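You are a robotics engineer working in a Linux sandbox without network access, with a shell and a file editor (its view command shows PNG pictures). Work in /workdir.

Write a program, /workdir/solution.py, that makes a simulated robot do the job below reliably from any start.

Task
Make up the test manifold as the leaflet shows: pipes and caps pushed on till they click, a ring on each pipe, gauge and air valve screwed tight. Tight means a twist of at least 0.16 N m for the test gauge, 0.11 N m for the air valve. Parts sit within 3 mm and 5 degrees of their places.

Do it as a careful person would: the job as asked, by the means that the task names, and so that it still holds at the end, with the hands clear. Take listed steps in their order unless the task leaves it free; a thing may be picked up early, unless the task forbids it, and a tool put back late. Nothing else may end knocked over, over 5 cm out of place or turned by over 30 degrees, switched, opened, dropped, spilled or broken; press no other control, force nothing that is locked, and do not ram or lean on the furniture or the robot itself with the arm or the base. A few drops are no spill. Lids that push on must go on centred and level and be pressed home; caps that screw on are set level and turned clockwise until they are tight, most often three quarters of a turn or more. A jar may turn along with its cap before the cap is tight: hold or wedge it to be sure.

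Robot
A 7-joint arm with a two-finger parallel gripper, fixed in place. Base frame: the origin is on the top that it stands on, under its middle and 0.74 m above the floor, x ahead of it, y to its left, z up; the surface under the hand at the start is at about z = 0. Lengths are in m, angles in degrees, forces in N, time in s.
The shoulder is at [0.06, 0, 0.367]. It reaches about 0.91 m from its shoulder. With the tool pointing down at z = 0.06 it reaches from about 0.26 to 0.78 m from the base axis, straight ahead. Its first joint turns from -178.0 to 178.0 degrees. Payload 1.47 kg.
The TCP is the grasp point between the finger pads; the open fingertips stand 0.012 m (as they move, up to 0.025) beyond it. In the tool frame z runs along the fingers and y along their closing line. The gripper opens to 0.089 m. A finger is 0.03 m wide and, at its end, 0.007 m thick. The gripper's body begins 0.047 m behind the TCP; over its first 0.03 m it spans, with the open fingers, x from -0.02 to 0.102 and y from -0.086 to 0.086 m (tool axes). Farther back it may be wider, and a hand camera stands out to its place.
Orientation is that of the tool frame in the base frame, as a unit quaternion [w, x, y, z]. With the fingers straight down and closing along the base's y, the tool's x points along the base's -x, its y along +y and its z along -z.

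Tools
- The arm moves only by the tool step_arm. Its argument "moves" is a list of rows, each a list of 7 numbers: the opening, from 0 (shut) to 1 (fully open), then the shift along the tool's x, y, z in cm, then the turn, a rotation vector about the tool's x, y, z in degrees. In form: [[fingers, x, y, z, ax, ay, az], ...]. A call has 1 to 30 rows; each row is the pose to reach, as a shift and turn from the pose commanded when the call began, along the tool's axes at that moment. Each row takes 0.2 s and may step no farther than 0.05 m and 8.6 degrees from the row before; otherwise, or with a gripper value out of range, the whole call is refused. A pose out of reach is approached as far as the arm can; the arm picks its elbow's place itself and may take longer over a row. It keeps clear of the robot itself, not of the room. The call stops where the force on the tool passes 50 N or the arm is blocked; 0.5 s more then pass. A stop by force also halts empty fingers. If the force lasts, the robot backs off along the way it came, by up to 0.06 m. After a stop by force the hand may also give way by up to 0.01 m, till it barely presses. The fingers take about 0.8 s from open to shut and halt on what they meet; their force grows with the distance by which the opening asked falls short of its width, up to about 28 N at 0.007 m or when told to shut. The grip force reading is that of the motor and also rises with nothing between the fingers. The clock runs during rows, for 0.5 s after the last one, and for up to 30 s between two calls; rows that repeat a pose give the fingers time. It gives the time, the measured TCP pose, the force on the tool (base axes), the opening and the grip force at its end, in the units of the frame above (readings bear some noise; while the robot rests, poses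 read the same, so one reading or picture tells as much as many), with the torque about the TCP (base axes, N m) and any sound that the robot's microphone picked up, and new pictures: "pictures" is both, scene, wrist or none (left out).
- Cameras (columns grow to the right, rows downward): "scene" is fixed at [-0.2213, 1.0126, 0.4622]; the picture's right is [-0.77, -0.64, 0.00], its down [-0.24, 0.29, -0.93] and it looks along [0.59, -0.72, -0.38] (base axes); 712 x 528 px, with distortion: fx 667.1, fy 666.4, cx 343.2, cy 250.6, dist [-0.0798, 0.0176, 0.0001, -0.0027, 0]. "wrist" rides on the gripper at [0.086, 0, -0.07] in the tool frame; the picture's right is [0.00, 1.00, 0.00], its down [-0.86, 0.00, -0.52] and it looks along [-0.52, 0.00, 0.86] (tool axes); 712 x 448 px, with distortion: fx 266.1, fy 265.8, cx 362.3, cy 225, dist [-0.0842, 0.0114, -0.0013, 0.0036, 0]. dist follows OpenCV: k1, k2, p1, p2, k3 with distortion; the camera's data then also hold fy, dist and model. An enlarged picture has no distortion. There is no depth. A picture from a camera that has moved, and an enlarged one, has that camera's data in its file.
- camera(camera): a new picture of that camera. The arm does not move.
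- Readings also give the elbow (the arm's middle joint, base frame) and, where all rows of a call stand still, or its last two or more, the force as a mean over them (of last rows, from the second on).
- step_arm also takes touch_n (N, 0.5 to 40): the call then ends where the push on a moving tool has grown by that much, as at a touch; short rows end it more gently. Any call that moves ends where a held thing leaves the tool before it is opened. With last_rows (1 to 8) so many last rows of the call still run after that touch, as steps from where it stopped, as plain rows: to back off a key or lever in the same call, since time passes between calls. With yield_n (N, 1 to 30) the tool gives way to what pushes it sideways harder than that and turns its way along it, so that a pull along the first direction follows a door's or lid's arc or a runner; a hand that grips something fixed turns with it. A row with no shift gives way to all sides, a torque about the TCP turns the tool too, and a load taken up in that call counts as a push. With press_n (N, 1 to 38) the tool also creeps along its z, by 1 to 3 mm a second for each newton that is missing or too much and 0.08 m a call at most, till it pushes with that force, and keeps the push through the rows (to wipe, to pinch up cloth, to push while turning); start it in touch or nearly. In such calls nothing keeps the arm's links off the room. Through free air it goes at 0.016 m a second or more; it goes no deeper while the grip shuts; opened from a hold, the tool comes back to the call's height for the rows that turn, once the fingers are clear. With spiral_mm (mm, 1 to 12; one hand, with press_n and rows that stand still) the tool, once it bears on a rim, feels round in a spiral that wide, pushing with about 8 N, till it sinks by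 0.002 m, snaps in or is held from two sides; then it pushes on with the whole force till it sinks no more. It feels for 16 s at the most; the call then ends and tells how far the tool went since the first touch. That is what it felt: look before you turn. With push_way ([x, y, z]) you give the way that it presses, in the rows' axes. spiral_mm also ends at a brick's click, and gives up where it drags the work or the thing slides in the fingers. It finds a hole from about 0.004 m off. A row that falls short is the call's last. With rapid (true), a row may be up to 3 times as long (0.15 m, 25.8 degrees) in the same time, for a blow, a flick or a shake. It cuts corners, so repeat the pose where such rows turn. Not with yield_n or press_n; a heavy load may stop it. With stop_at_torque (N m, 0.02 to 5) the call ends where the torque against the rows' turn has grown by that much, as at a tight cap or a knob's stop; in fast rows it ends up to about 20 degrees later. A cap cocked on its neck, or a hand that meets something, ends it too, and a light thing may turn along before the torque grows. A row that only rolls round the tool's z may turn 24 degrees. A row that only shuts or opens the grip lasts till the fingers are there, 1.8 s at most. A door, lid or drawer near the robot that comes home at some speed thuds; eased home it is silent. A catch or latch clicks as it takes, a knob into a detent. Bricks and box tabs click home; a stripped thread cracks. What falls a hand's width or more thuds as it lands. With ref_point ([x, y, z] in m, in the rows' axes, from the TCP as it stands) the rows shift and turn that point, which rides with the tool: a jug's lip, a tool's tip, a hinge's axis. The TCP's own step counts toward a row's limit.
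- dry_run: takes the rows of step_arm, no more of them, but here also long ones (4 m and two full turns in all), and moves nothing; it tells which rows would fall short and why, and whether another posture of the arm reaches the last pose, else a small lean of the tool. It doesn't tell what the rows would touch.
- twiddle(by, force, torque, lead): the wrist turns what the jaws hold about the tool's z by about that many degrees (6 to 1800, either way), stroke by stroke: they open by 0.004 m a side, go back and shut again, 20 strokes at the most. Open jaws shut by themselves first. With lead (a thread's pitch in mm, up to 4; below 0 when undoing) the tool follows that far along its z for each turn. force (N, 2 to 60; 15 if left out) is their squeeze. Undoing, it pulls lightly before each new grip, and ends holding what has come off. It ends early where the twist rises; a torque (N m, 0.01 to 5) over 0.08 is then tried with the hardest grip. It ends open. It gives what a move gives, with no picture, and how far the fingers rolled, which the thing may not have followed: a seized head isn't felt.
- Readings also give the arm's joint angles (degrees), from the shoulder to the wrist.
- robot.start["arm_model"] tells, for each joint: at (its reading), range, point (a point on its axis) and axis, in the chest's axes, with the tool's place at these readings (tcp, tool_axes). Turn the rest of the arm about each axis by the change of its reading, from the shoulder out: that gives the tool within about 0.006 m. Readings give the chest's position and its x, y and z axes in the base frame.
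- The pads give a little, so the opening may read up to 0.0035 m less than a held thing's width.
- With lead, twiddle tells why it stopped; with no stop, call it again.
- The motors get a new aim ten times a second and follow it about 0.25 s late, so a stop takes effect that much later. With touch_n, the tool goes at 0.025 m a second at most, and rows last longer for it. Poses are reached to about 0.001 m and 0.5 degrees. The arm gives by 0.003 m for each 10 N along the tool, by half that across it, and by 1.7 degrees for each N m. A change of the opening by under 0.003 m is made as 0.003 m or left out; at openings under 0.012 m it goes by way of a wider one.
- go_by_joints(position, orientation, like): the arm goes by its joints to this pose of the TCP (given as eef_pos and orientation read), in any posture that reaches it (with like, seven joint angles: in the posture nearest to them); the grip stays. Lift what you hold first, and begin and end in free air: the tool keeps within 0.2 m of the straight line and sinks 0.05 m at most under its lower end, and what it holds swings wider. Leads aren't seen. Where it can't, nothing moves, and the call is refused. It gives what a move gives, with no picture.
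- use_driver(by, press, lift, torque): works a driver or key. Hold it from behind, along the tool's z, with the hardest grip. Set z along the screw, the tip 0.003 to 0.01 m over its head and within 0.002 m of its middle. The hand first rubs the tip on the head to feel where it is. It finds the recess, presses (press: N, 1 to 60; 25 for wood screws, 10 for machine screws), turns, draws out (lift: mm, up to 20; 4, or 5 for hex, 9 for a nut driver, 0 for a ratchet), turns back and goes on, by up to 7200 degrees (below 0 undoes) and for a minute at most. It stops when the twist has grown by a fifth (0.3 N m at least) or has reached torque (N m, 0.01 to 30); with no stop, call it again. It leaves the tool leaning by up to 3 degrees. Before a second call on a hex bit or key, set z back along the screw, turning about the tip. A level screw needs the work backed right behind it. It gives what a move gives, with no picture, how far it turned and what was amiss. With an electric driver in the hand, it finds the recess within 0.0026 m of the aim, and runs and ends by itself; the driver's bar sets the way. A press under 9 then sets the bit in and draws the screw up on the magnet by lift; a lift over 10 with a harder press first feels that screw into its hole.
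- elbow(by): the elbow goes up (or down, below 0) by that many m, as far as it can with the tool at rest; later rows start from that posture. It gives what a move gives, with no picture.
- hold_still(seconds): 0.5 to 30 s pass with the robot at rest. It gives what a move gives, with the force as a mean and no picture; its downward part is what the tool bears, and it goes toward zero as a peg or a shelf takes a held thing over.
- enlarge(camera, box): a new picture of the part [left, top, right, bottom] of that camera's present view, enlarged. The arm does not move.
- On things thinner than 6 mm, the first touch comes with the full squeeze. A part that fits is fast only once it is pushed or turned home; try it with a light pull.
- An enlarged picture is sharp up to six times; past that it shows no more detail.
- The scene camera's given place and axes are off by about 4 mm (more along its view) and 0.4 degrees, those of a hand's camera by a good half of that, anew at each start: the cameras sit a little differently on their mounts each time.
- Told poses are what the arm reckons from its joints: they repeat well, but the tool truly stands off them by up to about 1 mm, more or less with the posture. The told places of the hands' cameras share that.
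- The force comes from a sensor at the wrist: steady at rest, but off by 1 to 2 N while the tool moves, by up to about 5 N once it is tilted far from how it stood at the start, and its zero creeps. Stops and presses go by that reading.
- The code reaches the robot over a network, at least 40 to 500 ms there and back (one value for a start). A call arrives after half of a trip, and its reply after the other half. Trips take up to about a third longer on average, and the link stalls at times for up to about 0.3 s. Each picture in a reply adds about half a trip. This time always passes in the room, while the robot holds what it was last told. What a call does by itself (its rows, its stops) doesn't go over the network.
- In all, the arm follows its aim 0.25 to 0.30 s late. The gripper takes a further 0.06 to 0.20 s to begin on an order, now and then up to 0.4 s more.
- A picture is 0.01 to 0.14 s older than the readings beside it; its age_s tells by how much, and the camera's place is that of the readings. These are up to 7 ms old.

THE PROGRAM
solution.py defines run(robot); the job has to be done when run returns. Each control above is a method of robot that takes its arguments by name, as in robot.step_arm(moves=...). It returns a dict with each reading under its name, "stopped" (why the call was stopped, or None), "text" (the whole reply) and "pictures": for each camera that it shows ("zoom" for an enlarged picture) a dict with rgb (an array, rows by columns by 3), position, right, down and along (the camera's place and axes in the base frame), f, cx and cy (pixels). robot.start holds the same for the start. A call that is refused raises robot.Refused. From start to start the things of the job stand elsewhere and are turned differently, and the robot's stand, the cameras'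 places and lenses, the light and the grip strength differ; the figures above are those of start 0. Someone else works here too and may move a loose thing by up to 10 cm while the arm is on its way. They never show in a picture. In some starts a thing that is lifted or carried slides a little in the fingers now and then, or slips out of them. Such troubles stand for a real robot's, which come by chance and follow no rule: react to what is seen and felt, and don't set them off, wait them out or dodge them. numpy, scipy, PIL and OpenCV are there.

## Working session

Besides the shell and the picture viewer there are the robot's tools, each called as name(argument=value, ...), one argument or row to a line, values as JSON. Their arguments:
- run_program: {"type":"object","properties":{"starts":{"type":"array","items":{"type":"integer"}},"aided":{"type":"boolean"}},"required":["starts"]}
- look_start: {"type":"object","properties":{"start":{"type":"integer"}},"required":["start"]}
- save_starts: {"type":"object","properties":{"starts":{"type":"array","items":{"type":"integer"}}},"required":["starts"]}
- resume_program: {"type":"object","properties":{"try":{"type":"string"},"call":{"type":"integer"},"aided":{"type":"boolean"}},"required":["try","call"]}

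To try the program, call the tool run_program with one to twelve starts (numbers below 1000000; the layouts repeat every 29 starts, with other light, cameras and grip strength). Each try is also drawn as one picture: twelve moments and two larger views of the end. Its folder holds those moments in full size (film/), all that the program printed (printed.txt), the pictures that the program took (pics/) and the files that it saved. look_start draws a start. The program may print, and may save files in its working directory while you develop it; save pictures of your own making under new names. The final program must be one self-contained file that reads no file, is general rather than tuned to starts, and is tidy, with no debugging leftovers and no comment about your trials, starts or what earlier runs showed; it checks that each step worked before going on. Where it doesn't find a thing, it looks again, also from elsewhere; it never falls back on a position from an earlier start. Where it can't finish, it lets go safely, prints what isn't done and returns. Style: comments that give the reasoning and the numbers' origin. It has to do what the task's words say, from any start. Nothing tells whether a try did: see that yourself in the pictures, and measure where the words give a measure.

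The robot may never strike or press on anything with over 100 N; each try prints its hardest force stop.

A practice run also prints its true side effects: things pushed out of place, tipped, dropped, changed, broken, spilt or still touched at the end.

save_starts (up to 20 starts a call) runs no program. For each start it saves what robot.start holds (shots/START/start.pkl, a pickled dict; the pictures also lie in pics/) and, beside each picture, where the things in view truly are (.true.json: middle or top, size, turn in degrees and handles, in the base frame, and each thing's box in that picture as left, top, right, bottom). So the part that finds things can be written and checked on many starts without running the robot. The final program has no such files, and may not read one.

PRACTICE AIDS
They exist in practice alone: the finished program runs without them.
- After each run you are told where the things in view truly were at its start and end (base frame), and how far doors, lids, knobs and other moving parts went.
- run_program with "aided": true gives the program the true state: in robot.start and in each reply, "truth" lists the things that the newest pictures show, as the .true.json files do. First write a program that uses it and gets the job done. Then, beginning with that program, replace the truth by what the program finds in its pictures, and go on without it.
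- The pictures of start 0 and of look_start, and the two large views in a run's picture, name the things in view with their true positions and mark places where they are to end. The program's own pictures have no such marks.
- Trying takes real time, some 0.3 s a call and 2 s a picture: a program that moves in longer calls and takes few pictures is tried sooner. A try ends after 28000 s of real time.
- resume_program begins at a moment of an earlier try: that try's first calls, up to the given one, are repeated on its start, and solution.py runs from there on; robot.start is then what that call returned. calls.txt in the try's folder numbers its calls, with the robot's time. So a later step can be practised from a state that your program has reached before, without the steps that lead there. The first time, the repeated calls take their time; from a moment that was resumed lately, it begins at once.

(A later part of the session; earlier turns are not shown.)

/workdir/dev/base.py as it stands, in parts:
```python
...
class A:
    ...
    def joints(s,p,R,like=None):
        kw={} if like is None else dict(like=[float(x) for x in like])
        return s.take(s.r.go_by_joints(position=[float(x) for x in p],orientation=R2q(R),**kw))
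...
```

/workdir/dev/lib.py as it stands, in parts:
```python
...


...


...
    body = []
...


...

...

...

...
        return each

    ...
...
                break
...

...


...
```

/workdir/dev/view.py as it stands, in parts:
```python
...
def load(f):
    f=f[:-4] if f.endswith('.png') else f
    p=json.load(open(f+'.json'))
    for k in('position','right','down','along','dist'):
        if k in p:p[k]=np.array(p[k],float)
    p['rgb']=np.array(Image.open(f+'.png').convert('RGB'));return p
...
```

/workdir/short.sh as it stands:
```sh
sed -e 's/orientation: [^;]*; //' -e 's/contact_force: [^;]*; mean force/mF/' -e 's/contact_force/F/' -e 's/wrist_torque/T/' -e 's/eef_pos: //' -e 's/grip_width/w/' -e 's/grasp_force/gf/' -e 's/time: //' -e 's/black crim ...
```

```bash
cd /workdir; for d in $(ls -d runs/* | tail -6); do echo $d; sh short.sh $d/printed.txt | sed 's/; the commanded.*//' | cut -c1-200 | grep -v '^ *$'; done
```

```text
runs/011_start11
ring t 10.4 w 0.0203 0.0203 moved [ 0. -0.  0.] tilt 0
ring t 39.7 w 0.02 0.02 moved [ 1. -0. -1.] tilt 0
ring t 68.5 w 0.02 0.02 moved [1. 1. 0.] tilt 0
ring t 98.6 w 0.02 0.02 moved [ 0. -0. -1.] tilt 0
stub t 126.9 w 0.016 0.016 moved [-0. -0.  0.] tilt 0
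stub t 154.1 w 0.016 0.016 moved [ 0. -0.  0.] tilt 0
stub t 182.0 w 0.016 0.016 moved [ 1. -1. -0.] tilt 0
cap t 210.2 w 0.0245 0.0239 moved [-0. -0.  1.] tilt 1
cap t 238.9 w 0.0248 0.0248 moved [-0. -1.  1.] tilt 0
runs/011_start15
ring t 11.4 w 0.0204 0.0204 moved [ 1.  1. -0.] tilt 0
ring t 39.9 w 0.0199 0.0199 moved [ 1. -1. -1.] tilt 0
blocked | 66.8 ; [0.372, 0.4572, 0.037] ; F: [0.3, -0.2, 1.1] ; T: [-0.05, 0.08, 0.0] ; w: 0.038 ; gf: 0.1 ; stopped in row 3: the force on the tool changed by as much as was asked
ring t 78.3 w 0.0204 0.0204 moved [-0. -1. -1.] tilt 0
stub t 107.0 w 0.016 0.016 moved [ 0. -2.  0.] tilt 0
stub t 134.5 w 0.016 0.016 moved [ 1. -2. -0.] tilt 0
stub t 161.8 w 0.016 0.016 moved [ 0. -2.  0.] tilt 0
stub t 191.2 w 0.016 0.016 moved [-0. -0.  1.] tilt 0
cap t 220.7 w 0.0239 0.0239 moved [-0. -2. -0.] tilt 1
cap t 249.9 w 0.0248 0.0248 moved [ 1. -1.  0.] tilt 1
runs/011_start16
ring t 11.9 w 0.0204 0.0204 moved [0. 0. 0.] tilt 0
ring t 41.3 w 0.02 0.02 moved [ 1. -0. -1.] tilt 0
ring t 70.8 w 0.0204 0.0204 moved [-0. -1. -1.] tilt 0
ring t 101.1 w 0.0204 0.0204 moved [-0. -1.  0.] tilt 0
stub t 135.4 w 0.0159 0.0159 moved [-0. -1. -0.] tilt 0
stub t 164.1 w 0.0159 0.0159 moved [-0.  1.  1.] tilt 0
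stub t 192.9 w 0.0159 0.0159 moved [-0. -0.  0.] tilt 0
stub t 223.2 w 0.0159 0.0159 moved [1. 0. 1.] tilt 0
cap t 254.5 w 0.0248 0.0248 moved [0. 1. 1.] tilt 1
cap t 284.3 w 0.0248 0.0248 moved [0. 1. 0.] tilt 1
cap t 314.9 w 0.0244 0.0244 moved [-1.  0. -0.] tilt 0
runs/011_start19
ring t 12.0 w 0.0199 0.0199 moved [ 0. -0. -1.] tilt 0
ring t 45.0 w 0.0199 0.0199 moved [ 0.  1. -1.] tilt 0
stub t 77.2 w 0.016 0.016 moved [1. 1. 1.] tilt 0
stub t 108.1 w 0.016 0.016 moved [ 0. -0.  0.] tilt 0
stub t 139.5 w 0.016 0.016 moved [0. 1. 0.] tilt 0
stub t 170.8 w 0.016 0.016 moved [ 1. -1.  0.] tilt 1
cap t 204.2 w 0.0249 0.0249 moved [-0.  0.  0.] tilt 1
runs/011_start5
ring t 10.9 w 0.0203 0.0203 moved [ 0.  0. -1.] tilt 0
ring t 38.9 w 0.0203 0.0203 moved [ 0. -2. -0.] tilt 0
ring t 66.8 w 0.0203 0.0203 moved [0. 0. 0.] tilt 0
ring t 94.6 w 0.0203 0.0203 moved [ 1. -1. -0.] tilt 0
stub t 125.1 w 0.016 0.016 moved [-0.  0. -0.] tilt 0
LOST stub leg 0 dt 1.3 h 0.05 stopped in row 4: the held thing left the tool
stub t 152.4 w 0.016 0.0 moved [0. 0. 0.] tilt 0
stub t 166.6 w 0.016 0.0157 moved [-0.  1. -0.] tilt 0
cap t 193.6 w 0.0248 0.0248 moved [-1. -0.  0.] tilt 0
runs/011_start7
ring t 12.1 w 0.0204 0.0204 moved [ 0. -0. -1.] tilt 0
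LOST ring leg 0 dt 1.6 h 0.05 stopped in row 4: the held thing left the tool
ring t 42.2 w 0.0204 0.0 moved [-2. -1.  0.] tilt 0
ring t 60.4 w 0.0204 0.0204 moved [-0. -1. -0.] tilt 1
stub t 91.6 w 0.0159 0.0155 moved [ 1. -2. -0.] tilt 0
stub t 121.1 w 0.0159 0.0159 moved [-1. -1.  0.] tilt 0
stub t 150.1 w 0.0159 0.0159 moved [-0.  0.  1.] tilt 0
stub t 179.6 w 0.0159 0.0155 moved [-0. -0.  0.] tilt 0
cap t 211.5 w 0.0248 0.0248 moved [ 1. -0.  0.] tilt 1
```

```bash
cd /workdir
mkdir -p src; cat > src/00_head.py <<'E'
"""Make up the test manifold: gauge, air valve, red pipes, blue pipes, rings, caps.

That is the leaflet's order. The hand camera surveys the bench; each part is
measured from close by, taken with a grip that is planned together with its
fitting, measured again in the fingers, fitted by feel, and then checked.

Lengths are in m, forces in N and angles in degrees, except joint vectors (rad).
A pose is a 4 x 4 matrix in the base frame. Sizes of the parts, the board and the
hand are measured off enlarged pictures, unless the data sheet is named.
"""
import itertools
from collections import namedtuple
from functools import lru_cache

import cv2
import numpy as np
from scipy.spatial.transform import Rotation

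MM = 0.001
X, Y, Z = np.eye(3)


class Setback(Exception):
    """A step did not work; it may be tried again after a fresh look."""


class Slipped(Setback):
    """The part has left the fingers."""


E
cat > src/10_geom.py <<'E'
# ---------------------------------------------------------------- geometry

def unit(v):
    v = np.asarray(v, float)
    return v / np.maximum(np.linalg.norm(v, axis=-1, keepdims=True), 1e-12)


def pose_of(axes=None, position=(0, 0, 0)):
    pose = np.eye(4)
    if axes is not None:
        pose[:3, :3] = axes
    pose[:3, 3] = position
    return pose


def shift(by):
    return pose_of(position=by)


def turn(axis, degrees, about=(0, 0, 0)):
    """The motion that turns about a line through the point `about`."""
    axes = Rotation.from_rotvec(unit(axis) * np.radians(degrees)).as_matrix()
    return pose_of(axes, np.asarray(about) - axes @ about)


def axes_from(y, z):
    """Right-handed axes with this z, and y as near to the given one as can be."""
    z = unit(z)
    x = unit(np.cross(y, z))
    return np.stack([x, np.cross(z, x), z], axis=1)


def swing(a, b, about=(0, 0, 0)):
    """The least turn that brings direction a onto direction b."""
    axis = np.cross(a, b)
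    if np.linalg.norm(axis) < 1e-9:
        axis = np.cross(a, X if abs(a[0]) < 0.9 else Y)
    return turn(axis, angle_between(a, b), about)


def inverse(pose):
    return np.linalg.inv(pose)


def apply(pose, points):
    """Points carried by a pose, or by each of a stack of poses."""
    offset = pose[:3, 3] if pose.ndim == 2 else pose[:, None, :3, 3]
    return np.asarray(points) @ np.swapaxes(pose[..., :3, :3], -1, -2) + offset


def angle_between(a, b):
    return float(np.degrees(np.arccos(np.clip(unit(a) @ unit(b), -1, 1))))


def heading(v):
    return float(np.degrees(np.arctan2(v[1], v[0])))


def bearing(degrees):
    return np.array([np.cos(np.radians(degrees)), np.sin(np.radians(degrees)), 0])


def wrap(degrees, period=360):
    return (degrees + period / 2) % period - period / 2


def flat_distance(a, b):
    return float(np.hypot(a[0] - b[0], a[1] - b[1]))


def circle(radius, z, count, phase=0):
    return np.array([radius * bearing(phase + 360 * k / count) + z * Z for k in range(count)])


def grid(xs, ys, zs):
    return np.array(list(itertools.product(xs, ys, zs)), float)


E
cat > src/20_kin.py <<'E'
# ---------------------------------------------------------------- the robot's shape

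FULL_OPENING = 0.0888
PAD_HALF_WIDTH = 15 * MM


def fingertip(opening):
    """How far the tips stand beyond the TCP: 12 mm when open (data sheet), then
    farther as they swing on 55 mm links that are parallel at an 18 mm opening."""
    return np.sqrt(0.055 ** 2 - (opening / 2 - 9 * MM) ** 2) - 30 * MM


def box_skin(xs, ys, zs, spacing):
    """Points all over the faces of a box, given by its limits."""
    ticks = [np.linspace(a, b, int(np.ceil(abs(b - a) / spacing)) + 1) for a, b in (xs, ys, zs)]
    points = grid(*ticks)
    return points[((points == points.min(0)) | (points == points.max(0))).any(1)]


@lru_cache(maxsize=None)
def hand_balls(opening_mm):
    """The hand as balls (x, y, z, radius) in the tool frame. The pads are exact; the
    farther a piece is from them, the more it is padded."""
    inner, tip = opening_mm / 2, fingertip(opening_mm * MM) / MM
    openings = (0, 21, 53, 89)
    knuckle = (0, np.interp(opening_mm, openings, (51, 62, 74, 86)),
               np.interp(opening_mm, openings, (-41, -43, -52, -69)))
    joint = (0, inner + 32, tip - 62)
    link = np.linspace((0, inner + 15, tip - 43), joint, 4)
    pad = np.vstack([box_skin((-15, 15), (inner, inner + 7), (tip - 44, tip), 7.5),
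                     grid((-8, 0, 8), [inner + 14], np.linspace(tip - 44, tip - 11, 5))])
    links = np.vstack([link - 12 * X, link, link + 12 * X, np.linspace(joint, knuckle, 4),
                       np.linspace(knuckle, (0, 50, -90), 5)])
    body = []
    for z, back, front in zip(np.linspace(-50, -150, 8), np.linspace(-19, -35, 8),
                              np.linspace(27, 35, 8)):
        layer = box_skin((back, front), (-48, 48), (z, z), 12)
        rim = (np.abs(layer[:, 1]) > 47) | (layer[:, 0] < back + 1) | (layer[:, 0] > front - 1)
        body.append(layer[rim] if body else layer)
    fittings = np.vstack([box_skin((-55, -35), (-16, 16), (-120, -83), 20),
                          grid([0], (-11, 0, 11), [0]).repeat(4, 0)
                          + np.tile([(75, 0, -81), (96, 0, -68), (108, 0, -87), (86, 0, -101)], (3, 1)),
                          np.linspace((40, 0, -124), (78, 0, -96), 4)])
    mirror = (1, -1, 1)
    pieces = [(pad, 0), (pad * mirror, 0), (links, 4), (links * mirror, 4),
              (np.vstack(body), 5), (fittings, 6)]
    return np.vstack([np.c_[points, np.full(len(points), r)] for points, r in pieces]) * MM


class Kinematics:
    """The arm as robot.start["arm_model"] tells it. Postures come in stacks (n x 7)."""

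    def __init__(self, start):
        model = start["arm_model"]
        chest = pose_of(np.array(start["chest axes"]).T, start["chest position"])
        self.at = np.radians(model["at"])
        self.low, self.high = np.radians(model["range"]).T
        self.axes = unit(np.array(model["axis"]) @ chest[:3, :3].T)
        self.points = apply(chest, model["point"])
        self.tool = chest @ pose_of(np.array(model["tool_axes"]).T, model["tcp"])
        self.shoulder = self.points[0]
        self.cross = np.array([np.cross(np.eye(3), axis) for axis in self.axes])

        # Balls along the links: (the joint that they ride behind, centre, radius).
        _, shoulder, upper, elbow, wrist, _, flange = self.points
        forearm = wrist - self.axes[4] * ((wrist - elbow) @ self.axes[4])
        knuckle = flange - self.axes[6] * ((flange - wrist) @ self.axes[6])
        balls = [(2, p, 0.065) for p in np.linspace(shoulder, upper, 5)[1:]]
        balls += [(3, elbow, 0.08)]
        balls += [(3, p, 0.055) for p in np.linspace(forearm, wrist, 7)]
        balls += [(5, knuckle, 0.055), (5, (knuckle + flange) / 2, 0.048), (5, flange, 0.048)]
        self.ball_joint, self.ball_centre, self.ball_radius = map(np.array, zip(*balls))

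    def motions(self, postures):
        """How each link has moved from the model's posture (n x 7 x 4 x 4)."""
        angle = (postures - self.at)[..., None, None]
        each = np.zeros(postures.shape + (4, 4))
        axes = np.eye(3) + np.sin(angle) * self.cross + (1 - np.cos(angle)) * (self.cross @ self.cross)
        each[..., :3, :3] = axes
        each[..., :3, 3] = self.points - (axes @ self.points[..., None])[..., 0]
        each[..., 3, 3] = 1
        for joint in range(1, 7):
            each[:, joint] = each[:, joint - 1] @ each[:, joint]
        return each

    def tool_poses(self, postures):
        return self.motions(postures)[:, 6] @ self.tool

    def link_centres(self, postures):
        moved = self.motions(postures)[:, self.ball_joint]
        return (moved[..., :3, :3] @ self.ball_centre[..., None])[..., 0] + moved[..., :3, 3]

    def solve(self, poses, seeds, spare=6, rounds=40):
        """Damped least squares from the seeds, keeping `spare` degrees off the joint
        limits. Gives the postures and which of them reach their pose."""
        postures = np.array(seeds, float)
        low, high = self.low + np.radians(spare), self.high - np.radians(spare)
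        busy = np.arange(len(postures))
        for _ in range(rounds):
            moved = self.motions(postures[busy])
            tool = moved[:, 6] @ self.tool
            twist = Rotation.from_matrix(poses[busy, :3, :3] @ np.swapaxes(tool[:, :3, :3], 1, 2))
            # A radian counts as 0.3 m, about the hand's length.
            error = np.hstack([poses[busy, :3, 3] - tool[:, :3, 3], 0.3 * twist.as_rotvec()])
            off = np.linalg.norm(error, axis=1) > 0.3 * MM
            busy, moved, tool, error = busy[off], moved[off], tool[off], error[off]
            if not len(busy):
                break
            axes = (moved[..., :3, :3] @ self.axes[..., None])[..., 0]
            points = (moved[..., :3, :3] @ self.points[..., None])[..., 0] + moved[..., :3, 3]
            rates = np.concatenate([np.cross(axes, tool[:, None, :3, 3] - points), 0.3 * axes], 2)
            normal = np.swapaxes(rates, 1, 2) @ rates + 3e-4 * np.eye(6)
            step = (rates @ np.linalg.solve(normal, error[..., None]))[..., 0]
            step /= np.maximum(1, np.abs(step).max(1, keepdims=True) / 0.4)
            postures[busy] = np.clip(postures[busy] + step, low, high)
        reached = np.ones(len(postures), bool)
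        reached[busy] = False
        return postures, reached

    def seeds(self, pose):
        """Postures to solve a pose from: the elbow up or to a side, the wrist any way round."""
        azimuth = heading(apply(pose, -0.25 * Z) - self.shoulder)
        seeds = np.radians([(azimuth - side, 0, side, 125, roll, bend, 0) for side in (0, -50, 50)
                            for roll, bend in ((0, 55), (-80, 55), (80, 55), (-140, -45), (140, -45))])
        x_axis = np.swapaxes(self.tool_poses(seeds)[:, :3, :3], 1, 2) @ pose[:3, 0]
        seeds[:, 6] = np.arctan2(x_axis[:, 1], x_axis[:, 0])
        other_way = seeds[np.abs(seeds[:, 6]) > 2.2] * (1, 1, 1, 1, 1, 1, -1)
        return np.clip(np.vstack([seeds, other_way]), self.low, self.high)


E
cat > src/30_world.py <<'E'
# ---------------------------------------------------------------- keeping clear

# A box with its upright edges rounded; half sizes equal to the radius make a cylinder.
Solid = namedtuple("Solid", "pose half radius")


def block(xs, ys, zs):
    limits = np.array([xs, ys, zs]) * MM
    return Solid(shift(limits.mean(1)), np.ptp(limits, axis=1) / 2, 0.0)


def post(x, y, diameter, zs):
    r = diameter / 2
    return block((x - r, x + r), (y - r, y + r), zs)._replace(radius=r * MM)


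def placed(pose, solids):
    return [solid._replace(pose=pose @ solid.pose) for solid in solids]


def distance_to(solids, points, horizon=0.15):
    """Each point's distance from the nearest solid, up to the horizon; negative inside."""
    flat = points.reshape(-1, 3).astype(np.float32)
    nearest = np.full(len(flat), horizon, np.float32)
    low, high = flat.min(0) - horizon, flat.max(0) + horizon
    for pose, half, radius in solids:
        extent = np.abs(pose[:3, :3]) @ half
        if (pose[:3, 3] + extent < low).any() or (pose[:3, 3] - extent > high).any():
            continue
        local = pose[:3, :3].T.astype(np.float32) @ (flat - pose[:3, 3].astype(np.float32)).T
        dx, dy, dz = np.abs(local) - (half - (radius, radius, 0)).astype(np.float32)[:, None]
        side = np.hypot(np.maximum(dx, 0), np.maximum(dy, 0)) + np.minimum(np.maximum(dx, dy), 0) - radius
        away = np.hypot(np.maximum(side, 0), np.maximum(dz, 0)) + np.minimum(np.maximum(side, dz), 0)
        nearest = np.minimum(nearest, away)
    return nearest.reshape(points.shape[:-1])


def hand_clearance(solids, poses, opening):
    """For each tool pose, the hand's gap to the solids and its height over the bench."""
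    balls = hand_balls(round(opening / MM))
    centres = apply(poses, balls[:, :3])
    return ((distance_to(solids, centres, 0.05) - balls[:, 3]).min(-1),
            (centres[..., 2] - balls[:, 3]).min(-1))


# The robot's own stand: foot, plate, pole, and the arm's column up to the shoulder.
STAND = [post(0, 0, 210, (0, 60)), block((-145, 137), (-122, 222), (55, 101)),
         post(-100, 180, 90, (100, 1200)), post(60, 0, 130, (100, 280)),
         post(60, 0, 200, (280, 430))]


E
cat > src/40_arm.py <<'E'
# ---------------------------------------------------------------- moving

class Arm:
    """Straight moves and collision-checked joint moves.

    Rows count from the commanded pose, which the arm meets only to 0.5 mm or so.
    That pose is kept here as `aim`, so that such errors do not add up.
    """

    def __init__(self, robot, obstacles):
        self.robot = robot
        self.obstacles = obstacles          # a function that gives the present solids
        self.kin = Kinematics(robot.start)
        self.load = None                    # balls round a held part, in the tool frame
        self.sounds = []
        self.note(robot.start)
        self.aim = self.pose
        self.opening = min(self.width, FULL_OPENING)

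    def note(self, reply):
        w, x, y, z = reply["orientation"]
        self.pose = pose_of(Rotation.from_quat([x, y, z, w]).as_matrix(), reply["eef_pos"])
        self.posture = np.radians(reply["joint angles"])
        self.width = reply["grip_width"]
        self.force = np.array(reply.get("mean force", reply["contact_force"]), float)
        self.torque = np.array(reply["wrist_torque"], float)
        self.stopped = reply["stopped"]
        if reply.get("heard"):
            self.sounds.append(str(reply["heard"]))

    def check_load(self):
        """No part is thinner than 7 mm, so jaws nearer than 5 mm are empty."""
        if self.load is not None and (self.width < 5 * MM or "left the tool" in (self.stopped or "")):
            self.load = None
            raise Slipped("the part slipped out of the fingers")

    def follow(self, poses, **options):
        """Run through the poses, a row each. Tells whether it got to the end."""
        for first in range(0, len(poses), 30):
            batch = poses[first:first + 30]
            steps = inverse(self.aim) @ np.array(batch)
            turns = Rotation.from_matrix(steps[:, :3, :3]).as_rotvec(degrees=True)
            rows = np.c_[np.full(len(batch), self.opening / FULL_OPENING), steps[:, :3, 3] * 100, turns]
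            try:
                self.note(self.robot.step_arm(moves=rows.tolist(), **options))
            except self.robot.Refused as refusal:
                raise Setback(f"a move was refused: {refusal}") from None
            self.aim = self.pose if self.stopped or "press_n" in options else batch[-1]
            self.check_load()
            if self.stopped:
                return False
        return True

    def line(self, goal, speed=0.1, settle=1, **options):
        """Go straight to the goal at `speed` m/s (a row takes 0.2 s), then rest for some rows."""
        way = goal[:3, 3] - self.aim[:3, 3]
        twist = Rotation.from_matrix(goal[:3, :3] @ self.aim[:3, :3].T).as_rotvec()
        count = int(max(np.linalg.norm(way) / (0.2 * speed), np.linalg.norm(twist) / np.radians(6))) + 1
        poses = [pose_of(Rotation.from_rotvec(twist * part).as_matrix() @ self.aim[:3, :3],
                         self.aim[:3, 3] + way * part) for part in np.arange(1, count + 1) / count]
        return self.follow(poses + [goal] * settle, **options)

    def nudge(self, by, **options):
        return self.line(shift(by) @ self.aim, **options)

    def rest(self, rows=3):
        self.follow([self.aim] * rows)

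    def jaws(self, opening):
        if opening > 0:
            self.load = None
        self.opening = min(opening, FULL_OPENING)
        self.rest(2)

    # -- planning

    def clearance(self, postures, solids=None):
        """For each posture, the least gap of the links, the hand and its load to anything."""
        solids = self.obstacles() if solids is None else solids
        poses = self.kin.tool_poses(postures)
        gaps = [self.link_clearance(postures, solids),
                *hand_clearance(solids, poses, max(self.opening, self.width))]
        if self.load is not None:
            centres = apply(poses, self.load[:, :3])
            gaps.append((np.minimum(distance_to(solids, centres), centres[..., 2]) - self.load[:, 3]).min(1))
        return np.min(gaps, axis=0)

    def link_clearance(self, postures, solids):
        """The links' gap to the solids, the bench and the hand camera. The upper arm
        (the first four balls) starts inside the column and is too high to meet anything."""
        centres, radius = self.kin.link_centres(postures), self.kin.ball_radius
        room = (np.minimum(distance_to(solids, centres), centres[..., 2]) - radius)[:, 4:].min(1)
        camera = apply(self.kin.tool_poses(postures), [(0.09, 0, -0.085)])
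        own = (np.linalg.norm(centres - camera, axis=2) - radius)[:, :-3].min(1) - 0.025
        return np.minimum(room, own)

    def posture_for(self, poses, prefer=None):
        """The best posture at the first pose from which straight moves reach the
        others, with its cost; None if there is none."""
        seeds = np.vstack([self.posture, self.kin.seeds(poses[0])])
        solids = self.obstacles()
        first, cost = None, np.zeros(len(seeds))
        for pose in poses:
            postures, good = self.kin.solve(np.broadcast_to(pose, (len(seeds), 4, 4)), seeds)
            good &= self.link_clearance(postures, solids) > 5 * MM
            first = postures if first is None else first
            spare = np.minimum(postures - self.kin.low, self.kin.high - postures).min(1)
            cost += 4 * np.maximum(0, 0.35 - spare) / len(poses)
            first, seeds, cost = first[good], postures[good], cost[good]
            if not len(seeds):
                return None
        # Best with the elbow up, the wrist not rolled over, and little way to go.
        cost += 0.3 * np.abs(first[:, 2]) + 0.25 * np.abs(first[:, 4])
        cost += 0.25 * np.abs(first - self.posture).max(1)
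        if prefer is not None:
            cost += prefer(first)
        return first[np.argmin(cost)], float(cost.min())

    def raised(self, posture, height):
        """The posture after a straight lift to this height, or as near to it as the arm gets."""
        pose = self.kin.tool_poses(posture[None])[0]
        outward = (pose[:3, 3] - self.kin.shoulder) * (1, 1, 0)
        # The arm rises best 0.3 to 0.6 m from its column.
        inward = unit(outward) * np.clip(np.linalg.norm(outward), 0.3, 0.6) - outward
        way = max(0, height - pose[2, 3]) * Z + inward
        for part in (0.25, 0.5, 0.75, 1):
            found, reached = self.kin.solve((shift(way * part) @ pose)[None], posture[None])
            if not reached[0]:
                break
            posture = found[0]
        return posture

    def route(self, goal):
        """Postures that lead to the goal by clear, straight runs of the joints."""
        solids = self.obstacles()
        start = self.posture

        def clear(a, b):
            count = int(np.abs(b - a).max() / np.radians(2.5)) + 3
            postures = np.linspace(a, b, count)
            gaps = self.clearance(postures, solids)
            places = self.kin.tool_poses(postures)[:, :3, 3]
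            # 25 mm on the way; near an end that is tighter, the gap has to open from there.
            wanted = [gaps[end] - 2 * MM + 0.15 * np.linalg.norm(places - places[end], axis=1)
                      for end, posture in ((0, a), (-1, b)) if posture is start or posture is goal]
            return (gaps >= np.min(wanted + [np.full(count, 0.025)], axis=0)).all()

        def tucked(posture):
            azimuth = heading(self.kin.tool_poses(posture[None])[0, :3, 3] - self.kin.shoulder)
            return np.r_[np.radians([np.clip(azimuth, -100, 90), -10, 0, 110, 0, 80]), posture[6]]

        def detours():
            yield []
            for height in (0.16, 0.24, 0.32, 0.42):
                up, over = self.raised(start, height), self.raised(goal, height)
                yield from ([up], [over], [up, over])
            yield from ([up, tucked(up), over], [up, tucked(over), over], [up, tucked(up), tucked(over), over])

        for via in detours():
            stops = [start] + via + [goal]
            if all(clear(a, b) for a, b in zip(stops, stops[1:])):
                return stops[1:]
        raise Setback("there is no clear way for the arm")

    def run_joints(self, goal, splits=3):
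        """One straight run of the joints. The robot takes a way of its own where the tool
        would sag or stray, so such a run, like a refused one, is made in halves."""
        start = self.posture
        if np.abs(goal - start).max() < 0.005:
            return
        poses = self.kin.tool_poses(np.linspace(start, goal, 12))
        places = poses[:, :3, 3]
        sag = min(places[0, 2], places[-1, 2]) - places[:, 2].min()
        stray = np.linalg.norm(places - np.linspace(places[0], places[-1], 12), axis=1).max()
        if (sag < 0.03 and stray < 0.12) or not splits:
            x, y, z, w = Rotation.from_matrix(poses[-1, :3, :3]).as_quat().tolist()
            try:
                self.note(self.robot.go_by_joints(position=places[-1].tolist(), orientation=[w, x, y, z],
                                                  like=np.degrees(goal).tolist()))
            except self.robot.Refused as refusal:
                if not splits:
                    raise Setback(f"a joint move was refused: {refusal}") from None
            else:
                self.aim = self.pose if self.stopped else poses[-1]
                self.check_load()
                if self.stopped:
                    raise Setback(f"a joint move ended early: {self.stopped}")
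                return
        self.run_joints((start + goal) / 2, splits - 1)
        self.run_joints(goal, splits - 1)

    def travel(self, pose, posture=None):
        """Go to a pose in free air, round whatever is in the way."""
        if posture is None:
            found = self.posture_for([pose])
            if found is None:
                raise Setback("a pose is out of reach")
            posture = found[0]
        for stop in self.route(posture):
            self.run_joints(stop)
        self.line(pose)


E
cat > build.sh <<'E'
#!/bin/sh
# build.sh [extra files]: solution.py = src/*.py + extras
cd /workdir; cat src/*.py > dev/lib.py; cat src/*.py "$@" > solution.py
E
chmod +x build.sh; ./build.sh; python3 - <<'E'
import sys,pickle,time; sys.path.insert(0,'dev')
from lib import *
class R: start=pickle.load(open('shots/0/start.pkl','rb'))
a=Arm(R,lambda:STAND);k=a.kin
np.set_printoptions(precision=4,suppress=True)
print(k.tool_poses(np.radians([[127.7, 18.9, -51.6, 114.5, 17.9, 54.9, 121.4],[-13.6, -20.4, 47.9, 150.9, 35.6, 43.1, 96.6],[0,-10,0,110,0,80,0],[0,0,0,125,0,55,0]]))[:,:3,2:].transpose(0,2,1))
print(len(hand_balls(30)))
D=pose_of(np.diag([-1.,1,-1]))
for p,t in(((.5,.2,.03),0),((.18,.03,.03),25),((.18,.03,.03),15),((.18,.03,.03),40),((.24,0,.03),0),((.869,-.132,.03),-30),((.869,-.132,.03),-45)):
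    az=heading(np.array(p)-k.shoulder)
    P=shift(p)@turn(Z,az)@turn(Y,t)@D@turn(Z,180 if p[0]<.3 else 0)
    t0=time.time();r=a.posture_for([P@shift(-.04*Z),P]);print(p,t,None if r is None else (np.degrees(r[0]).round(),r[1]),hand_clearance(STAND,P[None],.04),time.time()-t0)
    if r:
        t0=time.time()
        try:print(len(a.route(r[0])),time.time()-t0)
        except Setback as e:print(e)
E
```

```text
[[[ 0.0022 -0.0016 -1.    ]
  [ 0.1493  0.5007  0.25  ]]

 [[-0.001   0.175  -0.9846]
  [ 0.3496  0.2193  0.222 ]]

 [[-0.0002 -0.     -1.    ]
  [ 0.4875  0.0002  0.4347]]

 [[-0.0002 -0.     -1.    ]
  [ 0.5134  0.0002  0.2802]]]
479
(0.5, 0.2, 0.03) 0 (array([  -9.,   36.,   32.,  123.,  -37.,   31., -154.]), 0.8265902585966434) (array([0.044]), array([0.0061])) 0.015831708908081055
1 0.004410743713378906
(0.18, 0.03, 0.03) 25 (array([ 53.,   4., -36., 172.,   7.,  30.,  -4.]), 1.5067894668833903) (array([0.0279]), array([0.002])) 0.013329029083251953
1 0.006832599639892578
(0.18, 0.03, 0.03) 15 (array([ -19.,   26.,   44.,  156.,  141.,  -25., -132.]), 1.6624804827102695) (array([0.0189]), array([0.003])) 0.015733003616333008
1 0.008605241775512695
(0.18, 0.03, 0.03) 40 (array([ 14.,  17.,  -0., 157.,   0.,  46.,   0.]), 0.5904356117176688) (array([0.0294]), array([0.0021])) 0.013649225234985352
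1 0.006006002426147461
(0.24, 0, 0.03) 0 (array([ -20.,   13.,   36.,  161.,  136.,  -11., -122.]), 1.5909949033305066) (array([0.0435]), array([0.0061])) 0.015802860260009766
1 0.00645756721496582
(0.869, -0.132, 0.03) -30 None (array([0.044]), array([0.0018])) 0.0228726863861084
(0.869, -0.132, 0.03) -45 (array([ -17.,   74.,    3.,   63.,  -58.,   -3., -129.]), 0.7968430570392266) (array([0.044]), array([0.0025])) 0.013513326644897461
1 0.003493070602416992
```

```bash
cd /workdir && ls && cat build.sh && wc -l src/*
```

```text
build.sh
dev
mont.py
pics
runs
short.sh
shots
solution.py
src
start0
tmp
#!/bin/sh
# build.sh [extra files]: solution.py = src/*.py + extras
cd /workdir; cat src/*.py > dev/lib.py; cat src/*.py "$@" > solution.py
   30 src/00_head.py
   78 src/10_geom.py
  130 src/20_kin.py
   51 src/30_world.py
  203 src/40_arm.py
  492 total
```

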